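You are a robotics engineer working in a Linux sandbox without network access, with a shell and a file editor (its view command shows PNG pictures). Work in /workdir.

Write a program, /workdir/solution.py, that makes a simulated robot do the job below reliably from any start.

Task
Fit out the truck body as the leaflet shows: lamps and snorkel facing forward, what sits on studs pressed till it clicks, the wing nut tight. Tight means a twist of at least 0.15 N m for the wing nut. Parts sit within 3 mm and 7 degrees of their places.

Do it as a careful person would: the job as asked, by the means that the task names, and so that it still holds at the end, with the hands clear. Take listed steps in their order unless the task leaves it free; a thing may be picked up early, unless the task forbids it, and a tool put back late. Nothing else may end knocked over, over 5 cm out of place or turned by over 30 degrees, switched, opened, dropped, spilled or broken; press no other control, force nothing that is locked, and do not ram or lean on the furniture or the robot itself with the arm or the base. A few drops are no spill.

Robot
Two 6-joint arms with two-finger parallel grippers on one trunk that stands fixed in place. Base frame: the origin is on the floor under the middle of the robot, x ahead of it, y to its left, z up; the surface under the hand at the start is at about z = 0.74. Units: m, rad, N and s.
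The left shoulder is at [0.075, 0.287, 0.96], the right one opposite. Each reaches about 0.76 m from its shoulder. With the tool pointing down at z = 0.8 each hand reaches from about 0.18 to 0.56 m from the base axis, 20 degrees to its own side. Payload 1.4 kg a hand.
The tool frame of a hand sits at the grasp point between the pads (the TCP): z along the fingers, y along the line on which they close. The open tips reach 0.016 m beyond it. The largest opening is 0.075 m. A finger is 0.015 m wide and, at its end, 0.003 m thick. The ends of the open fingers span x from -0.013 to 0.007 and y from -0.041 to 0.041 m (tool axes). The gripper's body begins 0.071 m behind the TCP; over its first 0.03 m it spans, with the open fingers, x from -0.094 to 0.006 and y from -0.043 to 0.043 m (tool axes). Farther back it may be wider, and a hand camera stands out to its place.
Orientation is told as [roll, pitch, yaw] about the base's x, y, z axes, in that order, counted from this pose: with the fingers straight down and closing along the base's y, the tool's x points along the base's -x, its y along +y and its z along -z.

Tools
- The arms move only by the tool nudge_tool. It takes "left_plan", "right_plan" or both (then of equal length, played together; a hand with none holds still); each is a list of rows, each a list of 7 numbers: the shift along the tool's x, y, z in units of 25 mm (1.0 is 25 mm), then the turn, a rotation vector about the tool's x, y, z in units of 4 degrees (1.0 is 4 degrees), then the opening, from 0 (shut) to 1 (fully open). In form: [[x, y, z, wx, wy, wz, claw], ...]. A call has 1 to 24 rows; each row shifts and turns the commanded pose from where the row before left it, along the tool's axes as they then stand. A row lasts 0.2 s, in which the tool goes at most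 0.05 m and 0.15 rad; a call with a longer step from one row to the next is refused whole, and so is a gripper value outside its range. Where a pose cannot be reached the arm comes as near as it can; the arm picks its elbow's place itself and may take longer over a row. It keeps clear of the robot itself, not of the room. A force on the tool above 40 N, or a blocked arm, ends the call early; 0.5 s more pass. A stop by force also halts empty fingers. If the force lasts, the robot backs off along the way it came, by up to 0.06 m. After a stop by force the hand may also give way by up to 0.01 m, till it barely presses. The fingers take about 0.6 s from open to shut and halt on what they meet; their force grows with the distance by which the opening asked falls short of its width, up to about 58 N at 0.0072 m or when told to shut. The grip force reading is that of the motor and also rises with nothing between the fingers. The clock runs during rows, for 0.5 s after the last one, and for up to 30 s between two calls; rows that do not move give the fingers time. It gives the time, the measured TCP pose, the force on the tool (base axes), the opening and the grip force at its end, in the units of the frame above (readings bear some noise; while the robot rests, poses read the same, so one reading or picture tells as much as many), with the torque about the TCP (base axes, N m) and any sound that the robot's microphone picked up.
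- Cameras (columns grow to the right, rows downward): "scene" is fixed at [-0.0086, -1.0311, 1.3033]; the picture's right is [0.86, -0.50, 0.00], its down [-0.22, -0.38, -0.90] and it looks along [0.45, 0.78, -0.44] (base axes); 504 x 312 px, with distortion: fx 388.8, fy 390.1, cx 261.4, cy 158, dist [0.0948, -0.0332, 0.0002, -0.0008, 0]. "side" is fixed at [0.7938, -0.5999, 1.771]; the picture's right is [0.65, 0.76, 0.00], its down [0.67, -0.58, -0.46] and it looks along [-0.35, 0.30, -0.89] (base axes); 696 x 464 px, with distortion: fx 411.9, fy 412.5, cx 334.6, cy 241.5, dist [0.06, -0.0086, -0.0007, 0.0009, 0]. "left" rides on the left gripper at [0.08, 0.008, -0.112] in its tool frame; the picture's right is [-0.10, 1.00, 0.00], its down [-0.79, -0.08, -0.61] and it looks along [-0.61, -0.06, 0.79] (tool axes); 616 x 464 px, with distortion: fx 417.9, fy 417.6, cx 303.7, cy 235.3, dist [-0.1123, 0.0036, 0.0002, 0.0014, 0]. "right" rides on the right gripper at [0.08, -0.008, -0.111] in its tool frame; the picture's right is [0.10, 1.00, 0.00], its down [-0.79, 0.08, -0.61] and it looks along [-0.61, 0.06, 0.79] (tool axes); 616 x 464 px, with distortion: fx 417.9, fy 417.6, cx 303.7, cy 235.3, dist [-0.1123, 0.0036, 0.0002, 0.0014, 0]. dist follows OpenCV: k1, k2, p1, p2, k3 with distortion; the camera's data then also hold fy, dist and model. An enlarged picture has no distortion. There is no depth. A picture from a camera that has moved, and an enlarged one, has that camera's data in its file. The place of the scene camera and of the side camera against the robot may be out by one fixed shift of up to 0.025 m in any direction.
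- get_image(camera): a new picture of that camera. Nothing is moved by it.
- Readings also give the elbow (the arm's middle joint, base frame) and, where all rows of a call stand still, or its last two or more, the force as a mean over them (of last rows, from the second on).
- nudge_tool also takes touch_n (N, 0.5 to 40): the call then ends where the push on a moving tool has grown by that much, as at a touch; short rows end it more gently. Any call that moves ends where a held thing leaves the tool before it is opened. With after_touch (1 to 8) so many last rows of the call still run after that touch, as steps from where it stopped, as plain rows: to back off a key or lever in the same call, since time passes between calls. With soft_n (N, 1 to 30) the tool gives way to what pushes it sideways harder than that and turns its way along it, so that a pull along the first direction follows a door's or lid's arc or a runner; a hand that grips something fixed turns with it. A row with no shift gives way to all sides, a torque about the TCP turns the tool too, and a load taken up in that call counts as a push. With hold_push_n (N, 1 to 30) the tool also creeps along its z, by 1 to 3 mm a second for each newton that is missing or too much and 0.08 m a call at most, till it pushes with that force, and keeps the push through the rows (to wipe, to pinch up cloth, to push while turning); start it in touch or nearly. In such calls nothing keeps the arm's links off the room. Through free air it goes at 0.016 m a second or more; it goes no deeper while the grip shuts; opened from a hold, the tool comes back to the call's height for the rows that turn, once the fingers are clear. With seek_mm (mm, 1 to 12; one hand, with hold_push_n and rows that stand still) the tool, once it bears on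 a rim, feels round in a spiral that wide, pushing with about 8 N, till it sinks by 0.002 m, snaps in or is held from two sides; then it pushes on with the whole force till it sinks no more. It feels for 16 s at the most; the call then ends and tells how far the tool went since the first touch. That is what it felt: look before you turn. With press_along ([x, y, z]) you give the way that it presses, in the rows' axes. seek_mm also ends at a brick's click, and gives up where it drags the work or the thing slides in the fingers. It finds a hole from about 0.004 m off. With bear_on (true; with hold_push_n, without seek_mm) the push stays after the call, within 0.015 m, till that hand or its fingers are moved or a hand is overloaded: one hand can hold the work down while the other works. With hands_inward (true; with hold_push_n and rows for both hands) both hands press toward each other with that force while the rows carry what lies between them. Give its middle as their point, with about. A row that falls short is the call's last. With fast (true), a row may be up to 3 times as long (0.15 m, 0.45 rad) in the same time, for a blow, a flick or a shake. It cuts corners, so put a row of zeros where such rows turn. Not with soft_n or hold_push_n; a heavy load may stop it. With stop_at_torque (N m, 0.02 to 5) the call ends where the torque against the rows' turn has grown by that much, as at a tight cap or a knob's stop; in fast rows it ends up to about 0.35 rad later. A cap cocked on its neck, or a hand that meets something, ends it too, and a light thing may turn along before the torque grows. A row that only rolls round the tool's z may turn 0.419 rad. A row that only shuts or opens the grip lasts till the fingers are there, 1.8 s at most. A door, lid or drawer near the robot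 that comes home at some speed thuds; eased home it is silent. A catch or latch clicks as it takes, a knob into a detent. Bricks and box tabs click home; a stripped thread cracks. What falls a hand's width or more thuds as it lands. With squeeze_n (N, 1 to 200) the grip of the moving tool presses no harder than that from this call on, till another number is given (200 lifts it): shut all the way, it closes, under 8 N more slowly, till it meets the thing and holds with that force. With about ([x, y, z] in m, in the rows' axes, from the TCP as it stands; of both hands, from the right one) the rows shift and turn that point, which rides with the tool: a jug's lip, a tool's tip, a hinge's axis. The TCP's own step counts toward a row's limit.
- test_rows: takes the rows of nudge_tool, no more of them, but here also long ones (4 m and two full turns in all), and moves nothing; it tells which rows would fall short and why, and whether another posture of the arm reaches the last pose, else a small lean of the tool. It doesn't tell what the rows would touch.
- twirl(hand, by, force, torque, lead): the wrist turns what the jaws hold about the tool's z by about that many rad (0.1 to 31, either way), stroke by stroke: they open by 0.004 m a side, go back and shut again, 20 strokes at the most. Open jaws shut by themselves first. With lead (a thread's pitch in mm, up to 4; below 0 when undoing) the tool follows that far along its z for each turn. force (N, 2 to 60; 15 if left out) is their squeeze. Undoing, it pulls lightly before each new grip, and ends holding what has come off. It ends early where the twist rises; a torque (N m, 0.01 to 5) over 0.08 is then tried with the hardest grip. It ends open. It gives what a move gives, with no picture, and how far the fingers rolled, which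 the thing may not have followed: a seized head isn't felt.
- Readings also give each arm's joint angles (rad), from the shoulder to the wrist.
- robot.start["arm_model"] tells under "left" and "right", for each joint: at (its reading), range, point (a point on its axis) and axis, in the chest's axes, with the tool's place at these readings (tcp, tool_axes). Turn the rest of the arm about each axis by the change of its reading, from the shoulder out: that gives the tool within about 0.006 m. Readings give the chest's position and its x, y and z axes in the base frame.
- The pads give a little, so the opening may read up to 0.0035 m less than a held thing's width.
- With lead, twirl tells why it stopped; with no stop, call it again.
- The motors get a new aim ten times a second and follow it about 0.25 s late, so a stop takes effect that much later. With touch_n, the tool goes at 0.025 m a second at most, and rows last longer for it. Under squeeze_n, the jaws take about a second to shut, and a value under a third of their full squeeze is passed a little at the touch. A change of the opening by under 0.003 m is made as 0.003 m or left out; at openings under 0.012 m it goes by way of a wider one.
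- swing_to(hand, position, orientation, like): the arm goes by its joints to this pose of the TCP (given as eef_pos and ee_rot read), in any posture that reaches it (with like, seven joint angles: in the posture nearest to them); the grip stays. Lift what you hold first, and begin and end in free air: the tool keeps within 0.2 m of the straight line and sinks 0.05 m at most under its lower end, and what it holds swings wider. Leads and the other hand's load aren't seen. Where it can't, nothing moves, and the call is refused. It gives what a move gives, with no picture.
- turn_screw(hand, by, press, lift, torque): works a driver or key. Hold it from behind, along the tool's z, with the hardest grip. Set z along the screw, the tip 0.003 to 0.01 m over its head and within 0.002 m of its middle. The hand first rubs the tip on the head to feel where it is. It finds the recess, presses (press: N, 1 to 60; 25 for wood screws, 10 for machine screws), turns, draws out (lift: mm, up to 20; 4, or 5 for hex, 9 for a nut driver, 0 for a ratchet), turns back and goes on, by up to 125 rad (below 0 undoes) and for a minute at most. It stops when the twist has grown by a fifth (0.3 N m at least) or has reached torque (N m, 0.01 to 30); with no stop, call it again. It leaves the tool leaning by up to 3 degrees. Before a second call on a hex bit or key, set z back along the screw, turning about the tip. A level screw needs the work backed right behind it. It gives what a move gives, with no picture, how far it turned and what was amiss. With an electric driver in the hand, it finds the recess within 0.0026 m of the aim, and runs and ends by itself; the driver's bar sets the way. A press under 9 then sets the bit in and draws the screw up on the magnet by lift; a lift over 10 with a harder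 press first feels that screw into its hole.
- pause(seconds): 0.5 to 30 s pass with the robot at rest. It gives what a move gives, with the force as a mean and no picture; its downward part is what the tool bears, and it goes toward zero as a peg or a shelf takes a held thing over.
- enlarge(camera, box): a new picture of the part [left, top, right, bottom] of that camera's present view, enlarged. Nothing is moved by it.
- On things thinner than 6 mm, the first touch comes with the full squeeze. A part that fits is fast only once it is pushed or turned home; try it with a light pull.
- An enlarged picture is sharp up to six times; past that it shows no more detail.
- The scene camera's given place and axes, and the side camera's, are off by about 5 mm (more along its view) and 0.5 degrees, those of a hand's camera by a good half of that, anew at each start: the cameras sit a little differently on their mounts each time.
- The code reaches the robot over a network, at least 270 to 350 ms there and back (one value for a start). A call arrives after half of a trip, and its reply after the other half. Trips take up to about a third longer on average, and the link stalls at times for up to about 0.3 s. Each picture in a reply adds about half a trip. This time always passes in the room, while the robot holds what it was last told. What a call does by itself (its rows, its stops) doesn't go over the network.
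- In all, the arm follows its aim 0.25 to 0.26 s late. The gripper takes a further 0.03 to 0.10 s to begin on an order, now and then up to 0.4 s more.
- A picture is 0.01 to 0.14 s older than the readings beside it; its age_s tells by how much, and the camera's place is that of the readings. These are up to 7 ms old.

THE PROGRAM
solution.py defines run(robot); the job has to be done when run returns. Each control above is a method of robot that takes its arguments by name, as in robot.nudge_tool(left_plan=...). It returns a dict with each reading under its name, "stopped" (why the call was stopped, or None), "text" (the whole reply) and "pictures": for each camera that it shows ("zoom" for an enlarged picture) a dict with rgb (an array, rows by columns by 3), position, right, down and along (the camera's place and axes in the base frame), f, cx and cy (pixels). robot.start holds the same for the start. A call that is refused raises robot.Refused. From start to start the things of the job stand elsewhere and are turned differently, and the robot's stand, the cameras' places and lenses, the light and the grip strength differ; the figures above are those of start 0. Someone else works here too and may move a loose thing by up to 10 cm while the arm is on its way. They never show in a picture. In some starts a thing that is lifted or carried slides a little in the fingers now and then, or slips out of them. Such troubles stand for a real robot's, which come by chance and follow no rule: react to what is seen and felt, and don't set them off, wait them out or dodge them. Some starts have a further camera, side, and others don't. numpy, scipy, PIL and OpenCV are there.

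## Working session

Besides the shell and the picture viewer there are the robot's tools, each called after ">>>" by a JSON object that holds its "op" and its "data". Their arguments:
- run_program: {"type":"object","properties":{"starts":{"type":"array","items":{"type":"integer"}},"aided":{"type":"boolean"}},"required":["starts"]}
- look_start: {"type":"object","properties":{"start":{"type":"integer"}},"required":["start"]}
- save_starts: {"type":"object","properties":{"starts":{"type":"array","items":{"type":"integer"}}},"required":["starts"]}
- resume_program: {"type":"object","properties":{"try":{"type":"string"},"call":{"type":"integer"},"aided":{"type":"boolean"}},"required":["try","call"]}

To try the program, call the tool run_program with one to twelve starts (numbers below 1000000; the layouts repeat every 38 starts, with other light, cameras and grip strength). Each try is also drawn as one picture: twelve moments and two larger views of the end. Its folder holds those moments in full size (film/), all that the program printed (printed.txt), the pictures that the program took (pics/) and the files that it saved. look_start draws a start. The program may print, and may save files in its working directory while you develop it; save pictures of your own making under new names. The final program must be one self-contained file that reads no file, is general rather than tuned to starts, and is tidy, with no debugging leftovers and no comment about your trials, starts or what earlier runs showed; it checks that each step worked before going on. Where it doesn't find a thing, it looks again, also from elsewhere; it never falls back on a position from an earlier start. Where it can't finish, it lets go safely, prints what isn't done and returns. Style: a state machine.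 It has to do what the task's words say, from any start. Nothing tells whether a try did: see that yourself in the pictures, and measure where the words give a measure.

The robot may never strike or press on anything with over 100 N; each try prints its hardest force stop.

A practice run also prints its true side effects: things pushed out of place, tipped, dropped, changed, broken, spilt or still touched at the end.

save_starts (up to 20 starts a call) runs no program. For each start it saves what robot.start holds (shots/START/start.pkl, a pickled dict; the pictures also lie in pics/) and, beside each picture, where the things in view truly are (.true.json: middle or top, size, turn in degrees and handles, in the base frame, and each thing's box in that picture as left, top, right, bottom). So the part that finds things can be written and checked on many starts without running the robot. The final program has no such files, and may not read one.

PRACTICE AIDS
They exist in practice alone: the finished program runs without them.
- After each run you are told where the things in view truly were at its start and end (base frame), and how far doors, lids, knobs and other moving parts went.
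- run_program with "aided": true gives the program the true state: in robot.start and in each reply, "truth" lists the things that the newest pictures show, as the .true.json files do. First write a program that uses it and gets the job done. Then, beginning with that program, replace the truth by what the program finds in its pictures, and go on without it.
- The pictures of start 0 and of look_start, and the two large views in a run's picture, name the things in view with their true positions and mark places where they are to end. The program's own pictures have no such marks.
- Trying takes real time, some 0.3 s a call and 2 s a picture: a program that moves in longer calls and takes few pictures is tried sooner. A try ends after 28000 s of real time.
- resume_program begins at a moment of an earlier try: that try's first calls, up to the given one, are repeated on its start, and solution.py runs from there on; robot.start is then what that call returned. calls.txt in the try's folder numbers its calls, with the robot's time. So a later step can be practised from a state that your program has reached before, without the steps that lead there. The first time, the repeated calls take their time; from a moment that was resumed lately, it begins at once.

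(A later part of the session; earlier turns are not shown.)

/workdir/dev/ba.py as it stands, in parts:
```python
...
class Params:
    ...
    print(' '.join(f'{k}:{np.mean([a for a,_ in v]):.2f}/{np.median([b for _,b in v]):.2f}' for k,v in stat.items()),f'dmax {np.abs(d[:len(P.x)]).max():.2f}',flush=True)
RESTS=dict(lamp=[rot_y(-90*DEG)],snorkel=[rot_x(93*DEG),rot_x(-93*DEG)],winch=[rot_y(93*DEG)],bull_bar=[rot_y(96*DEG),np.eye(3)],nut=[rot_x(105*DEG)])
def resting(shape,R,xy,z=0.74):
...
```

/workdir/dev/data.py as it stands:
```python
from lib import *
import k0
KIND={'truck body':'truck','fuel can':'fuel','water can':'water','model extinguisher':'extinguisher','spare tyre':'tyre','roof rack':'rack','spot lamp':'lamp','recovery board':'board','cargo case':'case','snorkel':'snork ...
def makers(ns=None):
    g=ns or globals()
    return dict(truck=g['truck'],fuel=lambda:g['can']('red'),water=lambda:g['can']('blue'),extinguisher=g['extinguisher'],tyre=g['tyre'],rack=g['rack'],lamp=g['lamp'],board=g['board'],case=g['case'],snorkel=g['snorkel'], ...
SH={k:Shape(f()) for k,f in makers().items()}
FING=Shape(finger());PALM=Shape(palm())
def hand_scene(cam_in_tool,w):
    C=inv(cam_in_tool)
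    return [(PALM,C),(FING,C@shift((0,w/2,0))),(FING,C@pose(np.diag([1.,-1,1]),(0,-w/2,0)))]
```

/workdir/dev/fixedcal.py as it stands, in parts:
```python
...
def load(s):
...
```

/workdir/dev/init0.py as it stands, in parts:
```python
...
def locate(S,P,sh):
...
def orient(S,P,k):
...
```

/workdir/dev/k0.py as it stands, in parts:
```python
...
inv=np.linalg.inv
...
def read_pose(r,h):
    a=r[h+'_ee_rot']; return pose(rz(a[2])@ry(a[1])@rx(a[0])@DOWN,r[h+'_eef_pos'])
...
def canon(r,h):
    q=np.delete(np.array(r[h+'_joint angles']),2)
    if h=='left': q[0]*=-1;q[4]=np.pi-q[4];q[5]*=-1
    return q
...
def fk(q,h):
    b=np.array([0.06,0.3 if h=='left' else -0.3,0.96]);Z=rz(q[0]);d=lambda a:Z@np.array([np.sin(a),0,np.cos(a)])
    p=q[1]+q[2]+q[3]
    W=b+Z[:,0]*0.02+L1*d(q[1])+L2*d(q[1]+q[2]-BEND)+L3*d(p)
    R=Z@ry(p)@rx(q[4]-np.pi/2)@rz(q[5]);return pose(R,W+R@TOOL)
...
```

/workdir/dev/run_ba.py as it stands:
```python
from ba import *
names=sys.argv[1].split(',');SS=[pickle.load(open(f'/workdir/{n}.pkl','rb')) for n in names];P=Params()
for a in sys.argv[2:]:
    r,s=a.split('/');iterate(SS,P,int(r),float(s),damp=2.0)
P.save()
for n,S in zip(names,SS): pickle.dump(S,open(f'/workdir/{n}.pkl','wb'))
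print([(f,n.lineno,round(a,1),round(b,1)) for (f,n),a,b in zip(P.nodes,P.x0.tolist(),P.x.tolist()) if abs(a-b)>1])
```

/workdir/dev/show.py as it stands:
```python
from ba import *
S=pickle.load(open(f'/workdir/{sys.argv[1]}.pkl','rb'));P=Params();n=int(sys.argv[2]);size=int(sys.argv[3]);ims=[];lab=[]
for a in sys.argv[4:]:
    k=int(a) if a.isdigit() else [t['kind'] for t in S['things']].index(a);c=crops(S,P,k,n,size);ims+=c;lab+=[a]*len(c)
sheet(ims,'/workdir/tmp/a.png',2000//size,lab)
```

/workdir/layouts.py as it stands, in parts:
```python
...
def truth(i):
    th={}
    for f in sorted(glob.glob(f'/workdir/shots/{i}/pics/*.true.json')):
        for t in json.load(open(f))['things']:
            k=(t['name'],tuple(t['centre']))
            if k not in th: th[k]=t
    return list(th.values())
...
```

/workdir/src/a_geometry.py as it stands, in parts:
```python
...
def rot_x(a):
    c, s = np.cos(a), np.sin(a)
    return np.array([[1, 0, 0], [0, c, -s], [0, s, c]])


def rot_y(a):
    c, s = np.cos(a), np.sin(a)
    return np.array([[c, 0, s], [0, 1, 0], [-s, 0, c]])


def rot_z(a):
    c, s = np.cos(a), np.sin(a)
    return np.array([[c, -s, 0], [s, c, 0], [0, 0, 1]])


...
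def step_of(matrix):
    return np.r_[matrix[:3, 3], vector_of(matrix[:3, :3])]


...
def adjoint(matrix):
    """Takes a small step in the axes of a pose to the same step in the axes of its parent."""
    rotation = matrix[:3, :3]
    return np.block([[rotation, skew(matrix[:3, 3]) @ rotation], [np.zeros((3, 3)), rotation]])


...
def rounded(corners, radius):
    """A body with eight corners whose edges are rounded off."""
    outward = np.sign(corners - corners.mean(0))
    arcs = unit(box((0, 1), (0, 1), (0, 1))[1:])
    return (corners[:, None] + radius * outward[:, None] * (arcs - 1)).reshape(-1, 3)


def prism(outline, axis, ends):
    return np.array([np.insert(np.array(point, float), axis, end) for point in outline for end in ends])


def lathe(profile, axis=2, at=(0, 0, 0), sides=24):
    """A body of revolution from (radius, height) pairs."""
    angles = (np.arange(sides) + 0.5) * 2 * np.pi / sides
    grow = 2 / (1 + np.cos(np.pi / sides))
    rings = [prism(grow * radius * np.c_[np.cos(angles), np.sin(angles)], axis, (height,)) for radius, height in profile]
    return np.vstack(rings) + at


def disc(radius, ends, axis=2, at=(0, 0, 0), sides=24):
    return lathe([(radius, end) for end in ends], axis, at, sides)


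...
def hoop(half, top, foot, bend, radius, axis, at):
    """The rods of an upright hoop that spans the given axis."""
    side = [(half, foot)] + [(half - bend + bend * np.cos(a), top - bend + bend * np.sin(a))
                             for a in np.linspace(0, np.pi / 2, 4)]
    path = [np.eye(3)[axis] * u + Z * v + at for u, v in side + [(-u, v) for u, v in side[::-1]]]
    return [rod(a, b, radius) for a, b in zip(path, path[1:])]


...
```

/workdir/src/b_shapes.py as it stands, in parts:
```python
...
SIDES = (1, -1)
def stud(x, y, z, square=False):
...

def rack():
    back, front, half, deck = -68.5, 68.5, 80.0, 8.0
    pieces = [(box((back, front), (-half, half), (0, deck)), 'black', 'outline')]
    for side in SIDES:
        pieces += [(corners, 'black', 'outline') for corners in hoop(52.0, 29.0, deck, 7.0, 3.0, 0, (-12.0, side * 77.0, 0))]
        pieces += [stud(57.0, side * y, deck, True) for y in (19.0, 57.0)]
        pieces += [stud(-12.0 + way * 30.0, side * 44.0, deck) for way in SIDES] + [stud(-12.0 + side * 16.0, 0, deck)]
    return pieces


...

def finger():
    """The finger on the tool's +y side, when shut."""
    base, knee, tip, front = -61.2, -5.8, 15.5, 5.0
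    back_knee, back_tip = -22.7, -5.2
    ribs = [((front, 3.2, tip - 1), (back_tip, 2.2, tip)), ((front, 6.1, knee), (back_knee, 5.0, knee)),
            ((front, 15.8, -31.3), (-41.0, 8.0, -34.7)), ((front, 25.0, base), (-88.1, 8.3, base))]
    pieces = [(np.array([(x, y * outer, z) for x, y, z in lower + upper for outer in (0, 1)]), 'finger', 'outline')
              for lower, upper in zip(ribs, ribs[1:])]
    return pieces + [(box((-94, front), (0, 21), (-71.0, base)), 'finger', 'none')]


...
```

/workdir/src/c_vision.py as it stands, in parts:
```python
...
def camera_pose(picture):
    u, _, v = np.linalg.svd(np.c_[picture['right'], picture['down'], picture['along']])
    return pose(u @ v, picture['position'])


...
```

```bash
cd /workdir/dev && export OMP_NUM_THREADS=1 OPENBLAS_NUM_THREADS=1 && cat > errfit.py <<'E'
from ba import *
def frames(q,h):
    b=np.array([0.06,0.3 if h=='left' else -0.3,0.96]);R=rot_z(q[0]);d=lambda a:R@np.array([np.sin(a),0,np.cos(a)]);p=q[1]+q[2]+q[3]
    p2=b+R[:,0]*.02;p3=p2+.264*d(q[1]);p4=p3+.25224*d(q[1]+q[2]-.2402);W=p4+.074*d(p);T=k0.fk(q,h)
    return np.array([b,p2,p3,p4,W,W]),np.array([Z,R[:,1],R[:,1],R[:,1],(R@rot_y(p))[:,0],T[:3,2]]),T
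def jac(q,h):
    P,A,T=frames(q,h);return np.vstack([T[:3,:3].T@np.cross(A,T[:3,3]-P).T,T[:3,:3].T@A.T])
def grav(q,h):
    P,A,T=frames(q,h);ms=[(1.3,(P[1]+P[2])/2,1),(1.0,(P[2]+P[3])/2,2),(.5,(P[3]+P[4])/2,3),(.4,P[4]+T[:3,2]*.02,4),(.6,P[4]+T[:3,2]*.08,5)]
    return np.array([sum(np.cross(c-P[j],-9.8*m*Z)@A[j] for m,c,l in ms if l>=j) for j in range(6)])
def samples(S,h):
    out=[]
    for sh in S['shots']:
        if sh['hand']==h and not sh['skip']:
            q=k0.canon(sh['read'],h);M=S['mount0'][h];T=sh['C0']@inv(M);A=adjoint(M)
            out.append(dict(q=q,T=T,e=step_of(inv(T)@sh['C']@inv(M)),cov=A@sh['cov']@A.T,J=jac(q,h),g=grav(q,h),sh=sh))
    return out
U=np.r_[[1e3]*3,[1/DEG]*3]
def fit(D,feat,name,show=True):
    F=np.array([feat(d) for d in D]);E=np.array([d['e'] for d in D]);W=1/np.r_[[.001]*3,[.003]*3]
    A=(F*W[:,None]).reshape(-1,F.shape[2]);x=np.linalg.solve(A.T@A+np.eye(A.shape[1])*30,A.T@(E*W).ravel());r=E-F@x
    print(name,'rms',np.sqrt((r**2).mean(0))*U,*(['\n   ',np.round(x,4).tolist()] if show else []));return r
if __name__=='__main__':
  S=pickle.load(open('/workdir/S0.pkl','rb'))
  for h in('left','right'):
    D=samples(S,h);print(h,len(D),'meas sd',np.median([np.sqrt(np.diag(d['cov'])) for d in D],0)*U)
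    fit(D,lambda d:np.eye(6),'mount')
    fit(D,lambda d:np.c_[np.eye(6),d['J']],'mount+q')
    fit(D,lambda d:np.c_[np.eye(6),d['J'],(d['J']*d['g'])[:,1:5]],'mount+q+g')
    fit(D,lambda d:np.c_[np.eye(6),d['J'],d['J']*(d['q']-[0,.4,1.5,1,1.57,0]),(d['J']*d['g'])[:,1:5]],'mount+q+scale+g')
    fit(D,lambda d:np.c_[np.eye(6),d['J'],np.r_[np.zeros((3,3)),d['T'][:3,:3].T],np.r_[d['T'][:3,:3].T,np.zeros((3,3))]],'mount+q+world')
    r=fit(D,lambda d:np.c_[np.eye(6),d['J'],d['J']*(d['q']-[0,.4,1.5,1,1.57,0]),(d['J']*d['g'])[:,1:5],np.r_[np.zeros((3,3)),d['T'][:3,:3].T],np.r_[d['T'][:3,:3].T,np.zeros((3,3))]],'all')
E
python errfit.py
```

```text
left 46 meas sd [0.09 0.08 0.09 0.02 0.03 0.01]
mount rms [1.77 1.7  1.39 0.67 0.88 0.31] 
    [0.0032, -0.0002, -0.0003, -0.0081, 0.0067, 0.0174]
mount+q rms [1.4  1.05 1.01 0.34 0.41 0.28] 
    [0.0034, -0.0011, -0.0033, -0.0051, 0.0046, 0.0071, -0.0043, 0.0108, -0.0036, 0.0007, -0.0158, 0.0071]
mount+q+g rms [1.48 0.99 0.87 0.24 0.43 0.26] 
    [0.0032, -0.0009, -0.0017, -0.0051, 0.0048, 0.0073, -0.0039, 0.0081, -0.034, 0.0049, -0.0155, 0.0073, -0.0, 0.0056, 0.0044, 0.0048]
mount+q+scale+g rms [1.36 0.89 0.78 0.23 0.43 0.27] 
    [0.0032, -0.0011, -0.0026, -0.0052, 0.0048, 0.0072, -0.0049, -0.0367, -0.0024, 0.0004, -0.0154, 0.0071, -0.0021, -0.0372, 0.0071, 0.0129, -0.0204, -0.0005, 0.0057, -0.0008, 0.0157, -0.0382]
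mount+q+world rms [1.19 0.67 1.03 0.25 0.21 0.2 ] 
    [0.0029, -0.0007, -0.0037, -0.0067, 0.0027, 0.0074, -0.006, 0.0086, -0.006, 0.0202, -0.0088, 0.0074, 0.0031, -0.018, 0.0044, 0.0041, 0.0002, -0.0015]
all rms [1.1  0.67 0.85 0.17 0.18 0.16] 
    [0.0029, -0.0009, -0.0025, -0.0063, 0.0025, 0.0079, -0.0057, -0.0042, 0.036, 0.003, -0.0109, 0.0078, 0.0019, -0.0192, 0.002, 0.0152, 0.0086, -0.0009, 0.0022, -0.0063, 0.0254, 0.0333, -0.0009, -0.0208, 0.005, 0.0043, -0.0, 0.0044]
right 36 meas sd [0.08 0.09 0.08 0.02 0.03 0.01]
mount rms [2.34 1.92 2.31 1.45 1.45 0.48] 
    [-0.0019, 0.0003, 0.0018, 0.0083, -0.0112, 0.0011]
mount+q rms [2.01 2.41 1.8  0.26 0.31 0.22] 
    [-0.0011, -0.0004, -0.0011, 0.007, 0.0046, -0.0055, -0.0114, -0.0143, 0.0292, -0.0379, -0.0317, -0.0056]
mount+q+g rms [2.14 1.86 1.2  0.2  0.31 0.21] 
    [-0.0012, -0.0005, -0.0001, 0.0068, 0.0058, -0.0059, -0.0117, -0.0305, 0.0359, -0.0361, -0.0324, -0.0059, 0.0016, -0.0014, 0.0095, 0.0013]
mount+q+scale+g rms [1.18 1.35 1.15 0.2  0.32 0.22] 
    [-0.0005, -0.0005, 0.0002, 0.0065, 0.0063, -0.0067, -0.0112, -0.0317, 0.0449, -0.0358, -0.0326, -0.0067, 0.0088, -0.008, -0.0083, -0.0076, 0.0054, -0.0028, 0.0015, -0.0027, 0.0058, 0.0086]
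mount+q+world rms [0.85 0.74 0.82 0.21 0.21 0.18] 
    [-0.0001, -0.0009, 0.0008, 0.0055, 0.0036, -0.0031, -0.0076, 0.0057, -0.014, -0.0081, -0.0342, -0.0032, -0.0037, -0.01, 0.0005, -0.0056, -0.0017, -0.0026]
all rms [0.77 0.68 0.76 0.14 0.19 0.14] 
    [-0.0, -0.0009, 0.0015, 0.0061, 0.0045, -0.0046, -0.008, -0.008, 0.0077, -0.0105, -0.034, -0.0047, 0.002, -0.0037, 0.0033, 0.0065, 0.0034, -0.0017, 0.0014, -0.004, 0.0156, 0.0143, -0.003, -0.0102, -0.0009, -0.0049, -0.0014, -0.0018]
```

```bash
cd /workdir/dev && export OMP_NUM_THREADS=1 OPENBLAS_NUM_THREADS=1 && python show.py S0 4 330 winch snorkel bull_bar cooler nut case fuel extinguisher 9 
```

```text
(no output)
```

View /workdir/tmp/a.png

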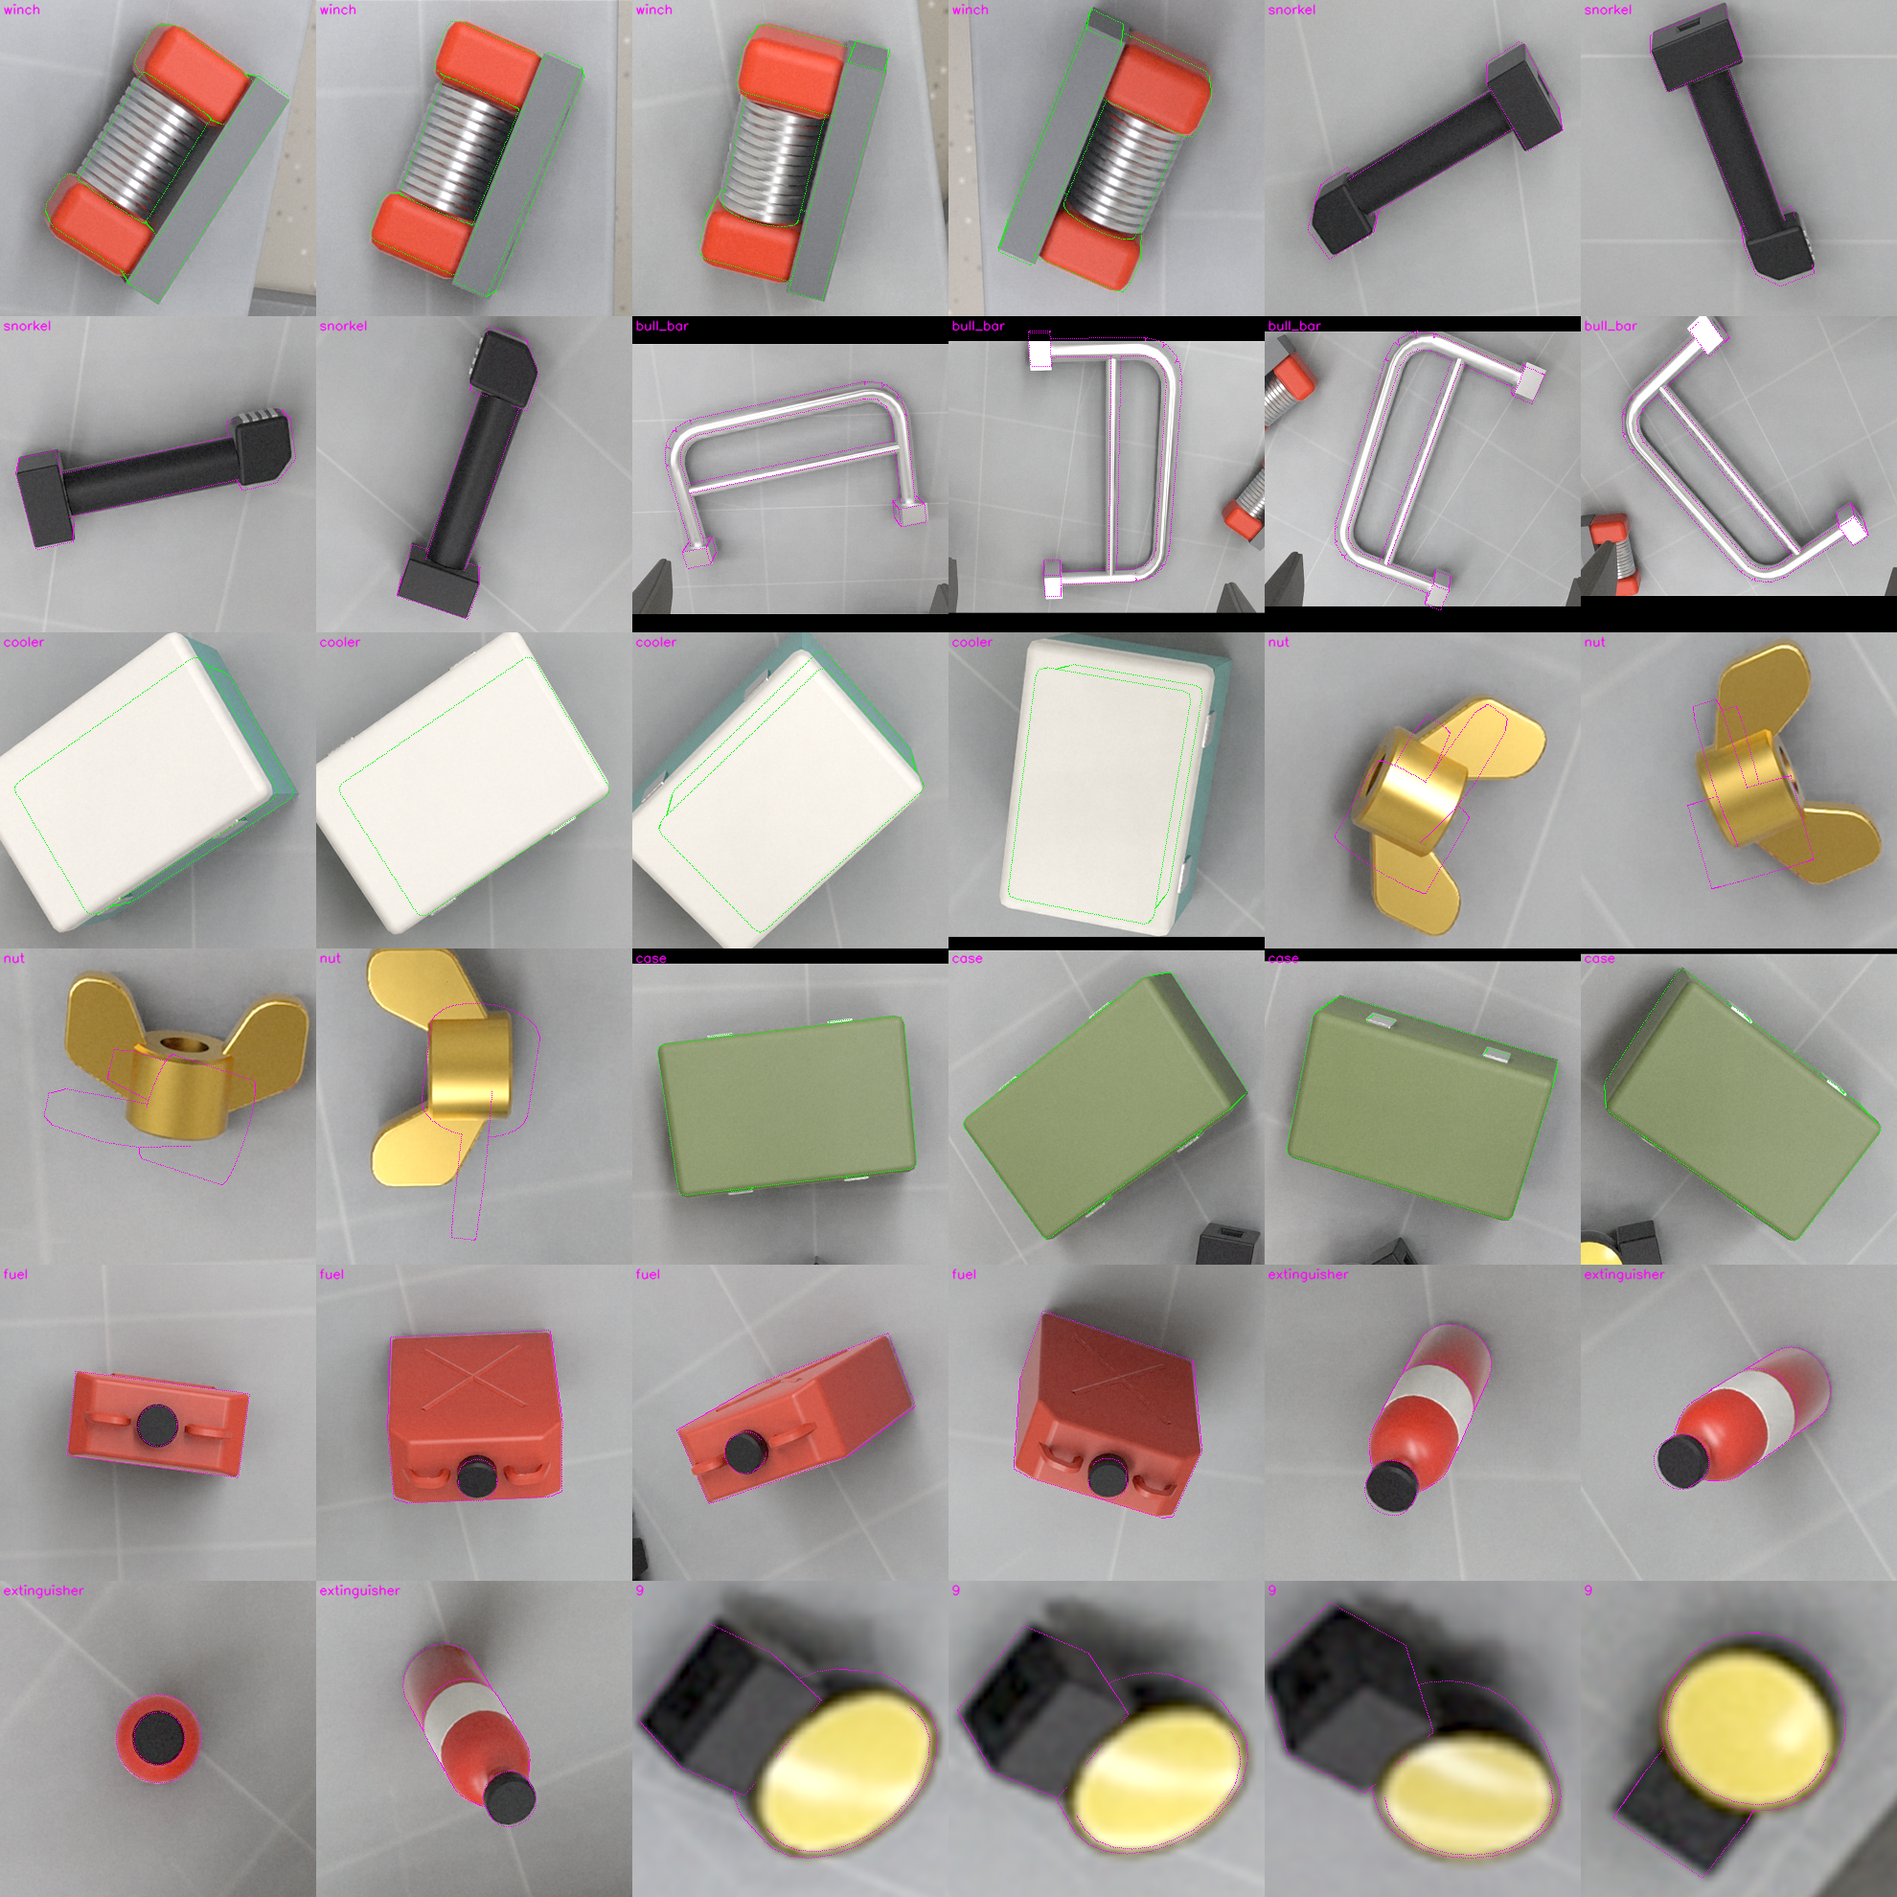

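```bash
cd /workdir/dev && export OMP_NUM_THREADS=1 OPENBLAS_NUM_THREADS=1 && python - <<'E'
s=open('../src/b_shapes.py').read()
a=s.index('def rack');b=s.index('def finger')
s=s[:a]+'''def slab(length, width, low, high):
    return box((-length / 2, length / 2), (-width / 2, width / 2), (low, high))


def rack():
    deck, middle = 12.0, -10.5
    pieces = [(slab(136.0, 156.0, 0, deck), 'black', 'outline')]
    for side in SIDES:
        pieces += [(corners, 'black', 'outline') for corners in hoop(50.5, 29.0, deck, 7.0, 3.0, 0, (-12.0, side * 77.0, 0))]
        pieces += [stud(59.0, side * y, deck, True) for y in (19.0, 57.0)]
        pieces += [stud(middle + way * 30.0, side * 46.0, deck) for way in SIDES] + [stud(-11.0 + side * 16.0, 0, deck)]
    return pieces


def lamp():
    middle, rim = (0, 0, 19.0), 9.8
    return [(slab(14.0, 12.0, 0, 9.5), 'black', 'outline'),
            (lathe([(5.0, -7), (8.0, -3), (rim, 2.0), (rim, 6.5)], 0, middle), 'black', 'outline'),
            (disc(9.0, (6, 7.0), 0, middle), 'yellow', 'outline')]


def board():
    top = 7.0
    return [(slab(100.0, 28.0, 0, top), 'orange', 'all')] + \\
           [(disc(2.9, (top - 0.5, top + 1 / 20), at=(side * 30.0, 0, 0), sides=12), 'hole', 'outline') for side in SIDES]


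def pallet():
    return [(slab(12.0, 80.0, 0, 12) + (side * 22.0, 0, 0), 'wood', 'outline') for side in SIDES]


def latches(spacing, reach, low, high):
    return [(slab(6, 1, low, high) + (way * spacing, side * (reach - 1 / 2), 0), 'steel', 'outline') for way in SIDES for side in SIDES]


def case():
    return [(rounded(slab(56.5, 34.0, 0, 28.0), 1.5), 'green', 'outline')] + latches(14.0, 17.7, 16.0, 23.0)


def snorkel():
    back, front, low, top, half = -5.5, 9.5, 56.0, 71.0, 5.8
    head = prism([(back, low), (front, low), (front, top), (-0.7, top), (back, 65.0)], 1, (-half, half))
    return [(slab(20.0, 18.0, 0, 10.0), 'black', 'outline'), (disc(5.5, (9, 58), sides=16), 'black', 'outline'),
            (head, 'black', 'outline'), (box((7, front + 4 / 5), (-5, 5), (58, 69)), 'grille', 'none')]


def winch():
    plate, inner, outer = 7.0, 12.0, 22.0
    return [(slab(22.0, 46.0, 0, plate), 'grey', 'all'), (disc(8.0, (-inner, inner), 1, (0, 0, 17.0)), 'steel', 'outline')] + \\
           [(rounded(slab(20.0, outer - inner, plate - 1, 27.0) + (0, side * (inner + outer) / 2, 0), 2.0), 'red', 'outline')
            for side in SIDES]


def bull_bar():
    half, rung = 62.0, 42.0
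    return [(corners, 'steel', 'outline') for corners in hoop(half, 72.0, 9, 16.0, 3.8, 1, (0, 0, 0))] + \\
           [(rod((0, -half, rung), (0, half, rung), 2.5), 'steel', 'outline')] + \\
           [(slab(22.0, 14.0, 0, 10.0) + (0, side * half, 0), 'steel', 'all') for side in SIDES]


def can(paint):
    body = np.vstack([slab(16.0, 34.0, 0, 37.0), slab(13.0, 26.0, 30, 41.0)])
    return [(body, paint, 'outline'), (disc(3.7, (42.5, 45.5), sides=16), 'black', 'outline'), (slab(2, 26, 40, 45), paint, 'none')]


def cooler():
    seam = 23.0
    return [(rounded(slab(35.0, 51.0, 0, seam + 1), 1.5), 'teal', 'outline'), (rounded(slab(36.0, 52.0, seam, 29.0), 1.5), 'white', 'outline')]


def extinguisher():
    radius = 7.0
    return [(lathe([(radius, 0), (radius, 33.0), (5.5, 36.5), (2.5, 40.0)]), 'red', 'outline'),
            (disc(radius + 1 / 10, (16.0, 26.0)), 'white', 'outline'), (disc(2, (39, 44), sides=8), 'steel', 'none'),
            (disc(4.0, (43.5, 46.5), sides=16), 'black', 'outline')]


def tyre():
    top, tread, shoulder, bevel = 33.5, 46.5, 44.5, 3.0
    return [(lathe([(shoulder, 0), (tread, bevel), (tread, top - bevel), (shoulder, top)], sides=36), 'black', 'outline'),
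            (disc(25.0, (top - 1, top + 1 / 10), sides=36), 'white', 'outline'),
            (disc(3.2, (top, top + 1 / 5), sides=16), 'hub', 'none')]


def wing_nut():
    wing = [(5, 2.0), (15.0, 9.0), (16.5, 13.0), (16.5, 18.0), (14.5, 20.0), (10.0, 18.5), (5, 10.0)]
    thick = 1.3
    return [(disc(6.5, (0, 11.0)), 'brass', 'outline')] + \\
           [(prism([(side * u, v) for u, v in wing], 0, (-thick, thick)), 'brass', 'outline') for side in SIDES]


'''+s[b:]
open('../src/b_shapes.py','w').write(s)
s=open('ba.py').read()
s=s.replace("nut=[rot_x(105*DEG)]","nut=[rot_y(95*DEG)]")
open('ba.py','w').write(s)
E
cat > mk_fingers.py <<'E'
from ba import *
SS=[]
for s in range(1,38,2):
    st=pickle.load(open(f'/workdir/shots/{s}/start.pkl','rb'));S=dict(things=[],shots=[],mount={})
    for h in('left','right'):
        p=st['pictures'][h];C=camera_pose(p);T=k0.read_pose(st,h);S['mount'][h]=inv(T)@C;S['shots'].append(dict(C=C,C0=C,hand=h,w=st[h+'_width'],pics=[(p,np.eye(4))]))
    S['mount0']=dict(S['mount']);SS.append(S)
pickle.dump(SS,open('/workdir/F.pkl','wb'))
print(np.array([step_of(inv(SS[0]['mount']['right'])@S['mount']['right'])*np.r_[[1e3]*3,[1/DEG]*3] for S in SS]).std(0),SS[0]['mount'])
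E
python mk_fingers.py; cat > /tmp/r.py <<'E'
import sys;sys.path.insert(0,'/workdir/dev')
from init0 import *
S=pickle.load(open('/workdir/S0.pkl','rb'));P=Params();S['mount']=dict(S['mount0'])
for k,t in enumerate(S['things']):
    if t['kind'] in('nut','cooler'): orient(S,P,k)
D=pickle.load(open('/workdir/grip.pkl','rb'))
for l in (D['log'] if isinstance(D,dict) else D)[8:12]:
    C=camera_pose(l['pic']);S['shots'].append(dict(C=C,C0=C,T=l['T'],hand='right',w=l['w'],name='grip',pics=[(l['pic'],np.eye(4))]));locate(S,P,S['shots'][-1])
pickle.dump(S,open('/workdir/S0.pkl','wb'))
E
python /tmp/r.py; sed -i "s/SS=\[pickle.load(open(f'\/workdir\/{n}.pkl','rb')) for n in names\];P=Params()/SS=[pickle.load(open(f'\/workdir\/{n}.pkl','rb')) for n in names];P=Params();ALL=[s for S in SS for s in (S if isinstance(S,list) else [S])]/; s/iterate(SS,P/iterate(ALL,P/" run_ba.py; sed -i 's/w=w\*0.1/w=w*(0.05 if nt else 1)/' ba.py; time python run_ba.py S0,F 8/3 6/2 6/2 5/1.5 4/1.2 4/1 3/1 && python show.py S0 4 330 cooler nut bull_bar board rack 7
```

```text
[0.36 0.4  0.3  0.07 0.06 0.06] {'left': array([[-0.1 , -0.78, -0.61,  0.08],
       [ 1.  , -0.08, -0.06,  0.01],
       [-0.  , -0.61,  0.79, -0.11],
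       [ 0.  ,  0.  ,  0.  ,  1.  ]]), 'right': array([[ 0.1 , -0.79, -0.61,  0.08],
       [ 1.  ,  0.08,  0.06, -0.01],
       [-0.  , -0.61,  0.79, -0.11],
       [ 0.  ,  0.  ,  0.  ,  1.  ]])}
grid:0.87/0.00 truck:0.84/0.48 rack:0.88/1.00 case:0.85/0.46 snorkel:0.88/0.50 winch:0.80/0.72 bull_bar:0.88/1.04 finger:0.83/0.42 lamp:0.80/0.65 board:0.83/0.48 fuel:0.82/0.39 tyre:0.87/1.05 water:0.86/0.38 cooler:0.71/1.75 nut:0.63/1.20 extinguisher:0.81/0.47 dmax 4.14
grid:0.87/0.00 truck:0.82/0.41 rack:0.86/0.80 case:0.84/0.32 snorkel:0.87/0.26 winch:0.78/0.43 bull_bar:0.85/0.83 finger:0.81/0.40 lamp:0.77/0.45 board:0.81/0.33 fuel:0.82/0.32 tyre:0.86/0.63 water:0.85/0.27 cooler:0.70/1.35 nut:0.55/0.94 extinguisher:0.79/0.40 dmax 3.35
grid:0.87/0.00 truck:0.82/0.39 rack:0.86/0.74 case:0.84/0.31 snorkel:0.88/0.19 winch:0.79/0.37 bull_bar:0.87/0.72 finger:0.82/0.37 lamp:0.78/0.38 board:0.81/0.30 fuel:0.82/0.32 tyre:0.87/0.57 water:0.85/0.23 cooler:0.78/0.92 nut:0.55/0.93 extinguisher:0.80/0.36 dmax 5.61
grid:0.87/0.00 truck:0.80/0.37 rack:0.83/0.72 case:0.83/0.31 snorkel:0.87/0.23 winch:0.77/0.31 bull_bar:0.84/0.63 finger:0.81/0.33 lamp:0.76/0.33 board:0.79/0.27 fuel:0.81/0.25 tyre:0.85/0.46 water:0.84/0.22 cooler:0.78/0.55 nut:0.48/0.85 extinguisher:0.78/0.37 dmax 3.83
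grid:0.87/0.00 truck:0.78/0.35 rack:0.81/0.70 lamp:0.74/0.30 case:0.82/0.30 snorkel:0.86/0.20 winch:0.76/0.29 bull_bar:0.82/0.55 finger:0.80/0.30 board:0.78/0.23 fuel:0.80/0.24 tyre:0.84/0.38 water:0.84/0.21 cooler:0.79/0.41 nut:0.42/0.76 extinguisher:0.76/0.34 dmax 2.60
grid:0.87/0.00 truck:0.76/0.34 rack:0.78/0.63 case:0.81/0.30 snorkel:0.85/0.19 bull_bar:0.79/0.48 finger:0.79/0.26 lamp:0.75/0.27 board:0.77/0.23 winch:0.75/0.27 fuel:0.80/0.22 tyre:0.82/0.32 water:0.84/0.19 cooler:0.80/0.30 nut:0.37/0.69 extinguisher:0.76/0.33 dmax 1.59
grid:0.87/0.00 truck:0.76/0.34 rack:0.78/0.61 lamp:0.74/0.27 case:0.81/0.30 snorkel:0.85/0.19 bull_bar:0.79/0.45 finger:0.79/0.24 board:0.77/0.23 winch:0.75/0.26 fuel:0.80/0.21 tyre:0.82/0.33 water:0.84/0.18 cooler:0.80/0.29 nut:0.36/0.72 extinguisher:0.75/0.32 dmax 0.99
[('truck_cab', 22, 76.5, 75.1), ('truck_cab', 22, 93.0, 94.2), ('truck_cab', 28, 91.4, 88.6), ('truck_cab', 25, 2.8, 4.2), ('truck_cab', 29, 62.3, 63.3), ('truck_cab', 29, 73.6, 75.2), ('truck_cab', 29, 21.9, 20.4), ('truck_cab', 29, 13.4, 15.0), ('truck_bed', 71, 195.9, 197.6), ('truck_bed', 64, 91.3, 88.1), ('truck_bed', 64, 31.4, 33.0), ('rack', 92, 59.0, 60.3), ('rack', 91, 29.0, 27.9), ('rack', 91, 7.0, 8.2), ('rack', 93, 46.0, 47.2), ('lamp', 99, 12.0, 13.4), ('lamp', 100, 6.5, 5.0), ('board', 107, 30.0, 29.0), ('winch', 130, 7.0, 8.2), ('winch', 130, 12.0, 10.9), ('winch', 132, 2.0, 3.0), ('bull_bar', 137, 42.0, 40.4), ('bull_bar', 138, 3.8, 1.9), ('bull_bar', 139, 2.5, 1.1), ('bull_bar', 140, 22.0, 20.9), ('can', 144, 13.0, 14.4), ('cooler', 149, 23.0, 27.9), ('cooler', 150, 1.5, 0.2), ('cooler', 150, 51.0, 49.9), ('cooler', 150, 36.0, 34.9), ('cooler', 150, 52.0, 50.8), ('cooler', 150, 29.0, 36.4), ('tyre', 161, 33.5, 34.7), ('tyre', 161, 44.5, 41.9), ('tyre', 161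, 3.0, 1.7), ('wing_nut', 168, 2.0, 5.0), ('wing_nut', 168, 15.0, 12.4), ('wing_nut', 168, 9.0, 7.1), ('wing_nut', 168, 13.0, 14.2), ('wing_nut', 168, 18.0, 16.9), ('wing_nut', 168, 10.0, 8.7), ('finger', 176, 61.2, 60.1), ('finger', 176, 5.8, 7.2), ('finger', 177, 22.7, 25.0), ('finger', 177, 5.2, 6.4), ('finger', 179, 25.0, 26.4), ('finger', 179, 8.3, 14.5), ('finger', 179, 31.3, 32.6), ('finger', 179, 34.7, 32.0), ('finger', 179, 88.1, 68.2)]Traceback (most recent call last):
  File "/tmp/r.py", line 5, in <module>
    if t['kind'] in('nut','cooler'): orient(S,P,k)
                                     ~~~~~~^^^^^^^
  File "/workdir/dev/init0.py", line 37, in orient
    for R in ([np.eye(3)] if t['up'] is Z else RESTS[t['kind']]):
                                               ~~~~~^^^^^^^^^^^
KeyError: 'cooler'

real	2m17.985s
user	2m20.499s
sys	0m0.996s
```

View /workdir/tmp/a.png

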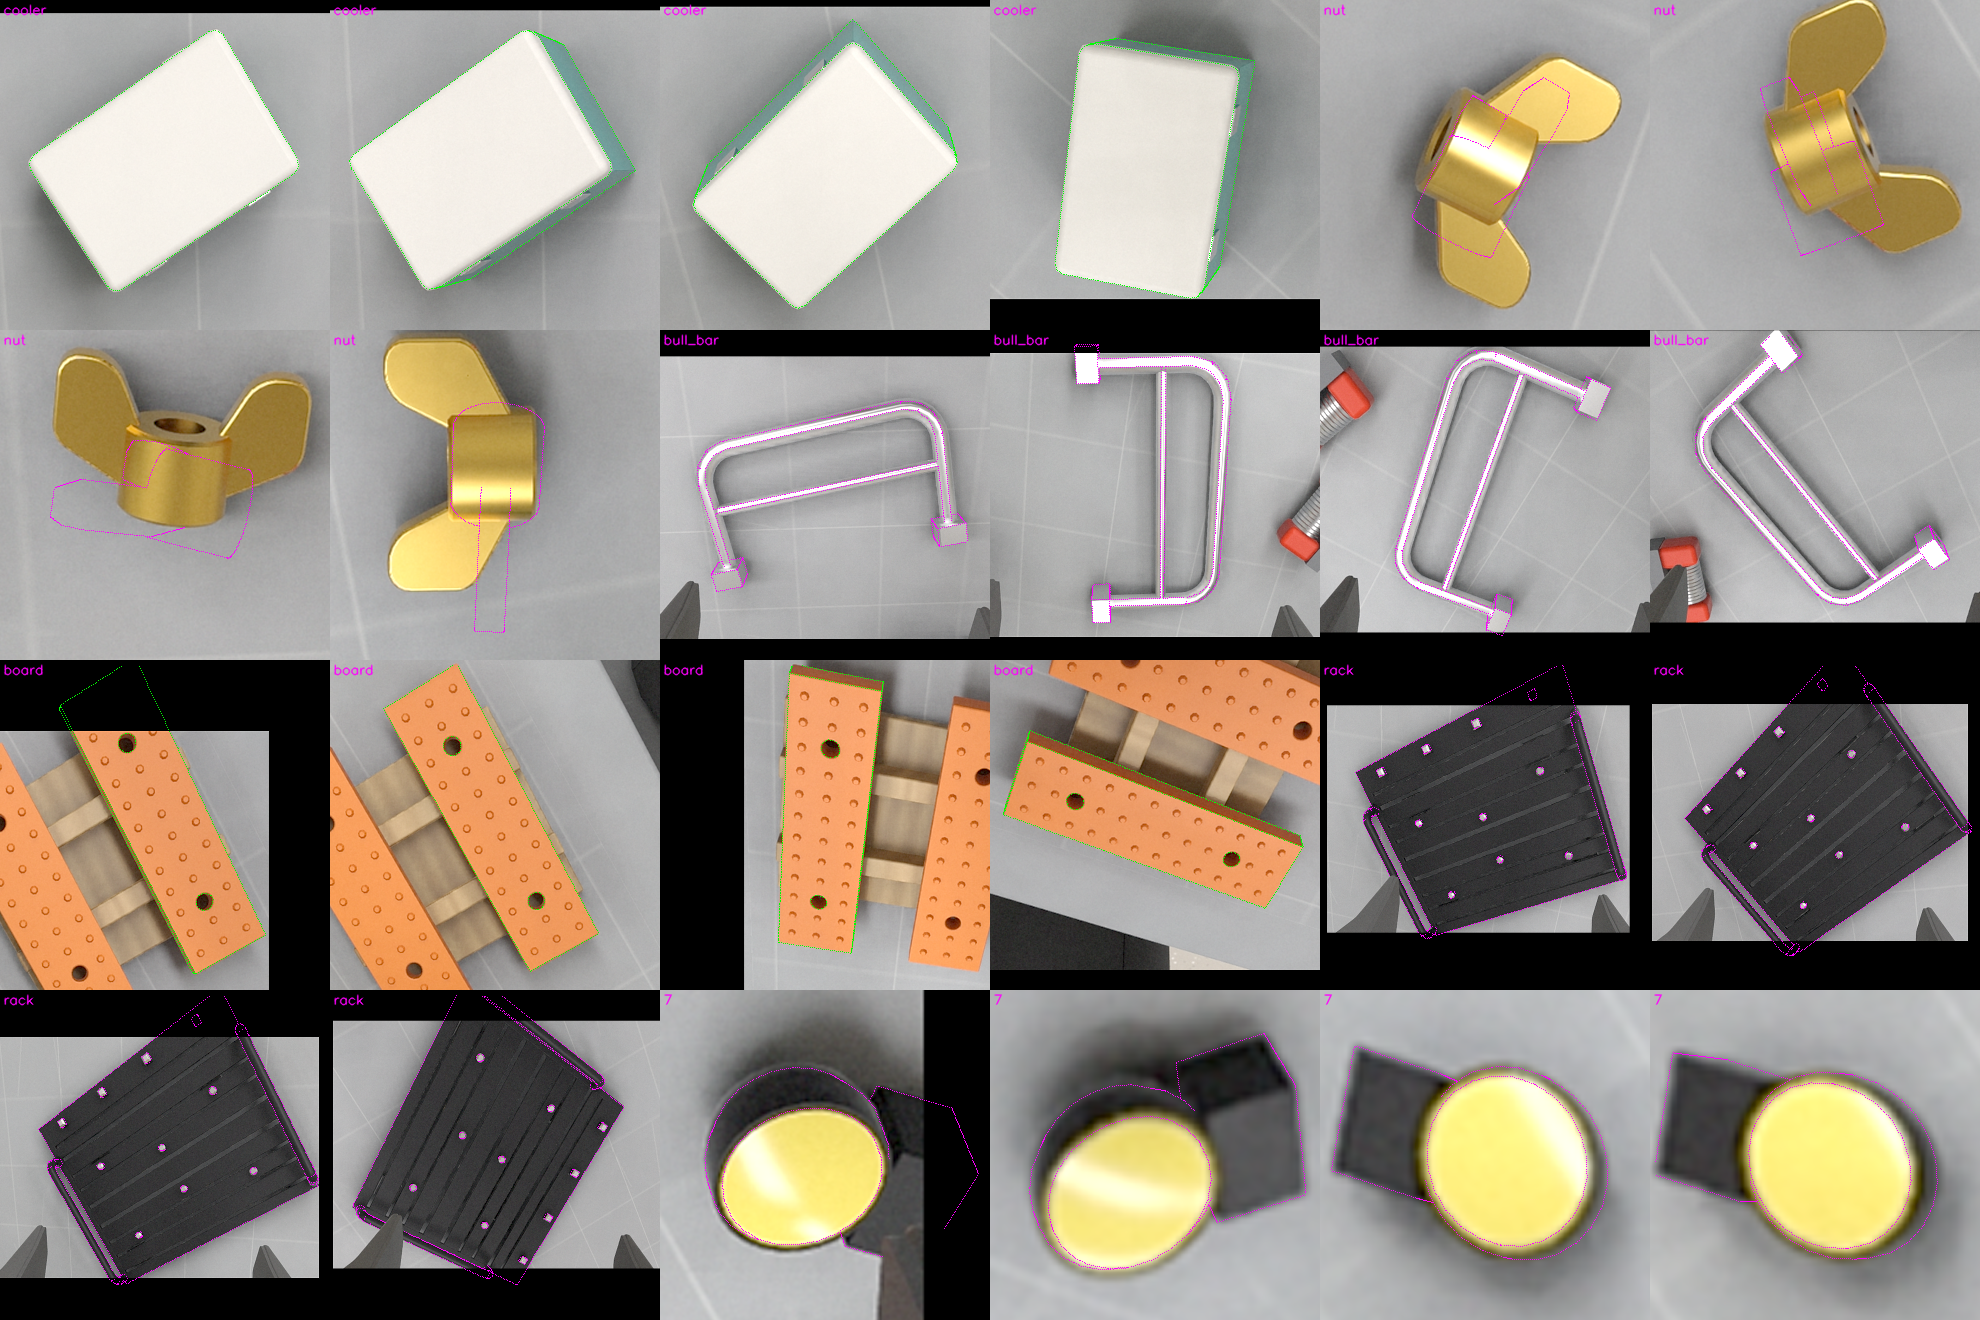

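```bash
cd /workdir && python - <<'E'
from layouts import *
rows=[]
for i in range(38):
    T=truth(i);t=[t for t in T if t['name']=='truck body'][0];c=np.array(t['centre'][:2]);a=np.radians(t['yaw']);u=np.array([np.cos(a),np.sin(a)]);v=np.array([-u[1],u[0]])
    if v[0]>0: v=-v
    near=sorted((round(1e3*((np.array(p['centre'][:2])-c)@v-.095-max(p['size'][:2])/2)),p['name'].split()[-1]) for p in T if p is not t and abs((np.array(p['centre'][:2])-c)@u)<.26 and (np.array(p['centre'][:2])-c)@v>0)
    far=max((round(min(np.hypot(p['centre'][0]-.06,p['centre'][1]-y) for y in(.3,-.3)),2),p['name'].split()[-1]) for p in T if p is not t)
    rows.append((c[0],i,c[1],t['yaw'],t['foot_top_z'][0],near[:3],far))
for r in sorted(rows): print(*r)
E
```

```text
0.411 2 -0.044 -89.0 0.74 [(6, 'board'), (45, 'case'), (54, 'lamp')] (np.float64(0.55), 'lamp')
0.415 19 -0.045 -91.0 0.74 [(15, 'board'), (34, 'extinguisher'), (43, 'lamp')] (np.float64(0.53), 'winch')
0.42 26 -0.174 -91.0 0.74 [(3, 'board'), (32, 'lamp'), (39, 'case')] (np.float64(0.64), 'rack')
0.424 36 -0.082 -91.0 0.74 [(11, 'board'), (26, 'case'), (54, 'board')] (np.float64(0.57), 'lamp')
0.439 13 -0.143 -90.0 0.74 [(18, 'board'), (18, 'can'), (42, 'extinguisher')] (np.float64(0.6), 'rack')
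0.467 14 -0.247 -87.0 0.74 [(-9, 'board'), (33, 'case'), (35, 'can')] (np.float64(0.63), 'can')
0.47 32 -0.15 -88.0 0.74 [(3, 'board'), (22, 'case'), (50, 'board')] (np.float64(0.59), 'rack')
0.472 1 -0.151 -90.0 0.74 [(13, 'board'), (32, 'snorkel'), (56, 'board')] (np.float64(0.58), 'tyre')
0.472 17 -0.201 -90.0 0.74 [(14, 'board'), (16, 'lamp'), (32, 'lamp')] (np.float64(0.6), 'rack')
0.472 35 -0.051 -90.0 0.74 [(3, 'board'), (20, 'lamp'), (49, 'board')] (np.float64(0.59), 'can')
0.491 9 -0.043 -84.0 0.74 [(24, 'board'), (55, 'case'), (73, 'board')] (np.float64(0.59), 'rack')
0.501 12 -0.172 -88.0 0.74 [(6, 'board'), (53, 'board'), (75, 'bar')] (np.float64(0.56), 'rack')
0.504 29 -0.23 -86.0 0.74 [(-10, 'board'), (40, 'board'), (45, 'lamp')] (np.float64(0.67), 'rack')
0.508 5 -0.019 93.0 0.74 [(8, 'board'), (45, 'lamp'), (58, 'board')] (np.float64(0.59), 'rack')
0.518 8 0.011 -87.0 0.74 [(58, 'board'), (59, 'case'), (61, 'lamp')] (np.float64(0.5), 'snorkel')
0.522 3 -0.151 -90.0 0.74 [(19, 'lamp'), (21, 'board'), (37, 'lamp')] (np.float64(0.64), 'rack')
0.522 23 -0.101 -90.0 0.74 [(0, 'board'), (39, 'snorkel'), (50, 'board')] (np.float64(0.67), 'can')
0.522 31 -0.037 -93.0 0.74 [(24, 'board'), (32, 'lamp'), (49, 'extinguisher')] (np.float64(0.59), 'rack')
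0.526 37 -0.114 -91.0 0.74 [(22, 'board'), (38, 'lamp'), (45, 'snorkel')] (np.float64(0.69), 'rack')
0.528 30 -0.2 -96.0 0.74 [(32, 'board'), (44, 'extinguisher'), (66, 'snorkel')] (np.float64(0.62), 'rack')
0.531 22 -0.138 -91.0 0.74 [(19, 'board'), (47, 'lamp'), (52, 'case')] (np.float64(0.63), 'lamp')
0.532 15 -0.03 98.0 0.74 [(13, 'board'), (63, 'board'), (74, 'winch')] (np.float64(0.59), 'rack')
0.537 24 -0.212 -91.0 0.74 [(18, 'board'), (35, 'lamp'), (37, 'lamp')] (np.float64(0.58), 'rack')
0.541 11 -0.135 -84.0 0.74 [(78, 'lamp'), (94, 'lamp'), (126, 'board')] (np.float64(0.56), 'rack')
0.542 27 -0.2 86.0 0.74 [(16, 'board'), (33, 'lamp'), (35, 'lamp')] (np.float64(0.62), 'rack')
0.552 28 -0.139 -82.0 0.74 [(14, 'board'), (44, 'extinguisher'), (55, 'board')] (np.float64(0.68), 'tyre')
0.56 0 -0.126 -104.0 0.74 [(91, 'lamp'), (97, 'lamp'), (102, 'case')] (np.float64(0.59), 'rack')
0.564 7 -0.01 -94.0 0.74 [(18, 'snorkel'), (22, 'board'), (51, 'case')] (np.float64(0.59), 'tyre')
0.565 16 -0.102 -103.0 0.74 [(67, 'can'), (109, 'case'), (117, 'extinguisher')] (np.float64(0.55), 'rack')
0.572 4 -0.151 -90.0 0.74 [(17, 'board'), (61, 'extinguisher'), (65, 'board')] (np.float64(0.66), 'rack')
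0.572 10 -0.101 -90.0 0.74 [(-3, 'board'), (32, 'case'), (47, 'board')] (np.float64(0.71), 'snorkel')
0.572 18 -0.151 -90.0 0.74 [(28, 'board'), (36, 'case'), (38, 'lamp')] (np.float64(0.71), 'tyre')
0.577 6 0.069 83.0 0.74 [(41, 'board'), (47, 'case'), (48, 'lamp')] (np.float64(0.71), 'tyre')
0.602 33 -0.107 94.0 0.74 [(1, 'board'), (48, 'lamp'), (49, 'board')] (np.float64(0.64), 'rack')
0.62 25 -0.127 -88.0 0.74 [(38, 'lamp'), (49, 'bar'), (56, 'board')] (np.float64(0.68), 'tyre')
0.624 21 -0.024 85.0 0.74 [(26, 'board'), (41, 'lamp'), (75, 'board')] (np.float64(0.54), 'rack')
0.64 20 -0.12 72.0 0.74 [(57, 'lamp'), (89, 'board'), (89, 'lamp')] (np.float64(0.63), 'tyre')
0.67 34 0.041 87.0 0.74 [(37, 'lamp'), (45, 'can'), (77, 'extinguisher')] (np.float64(0.71), 'rack')
```

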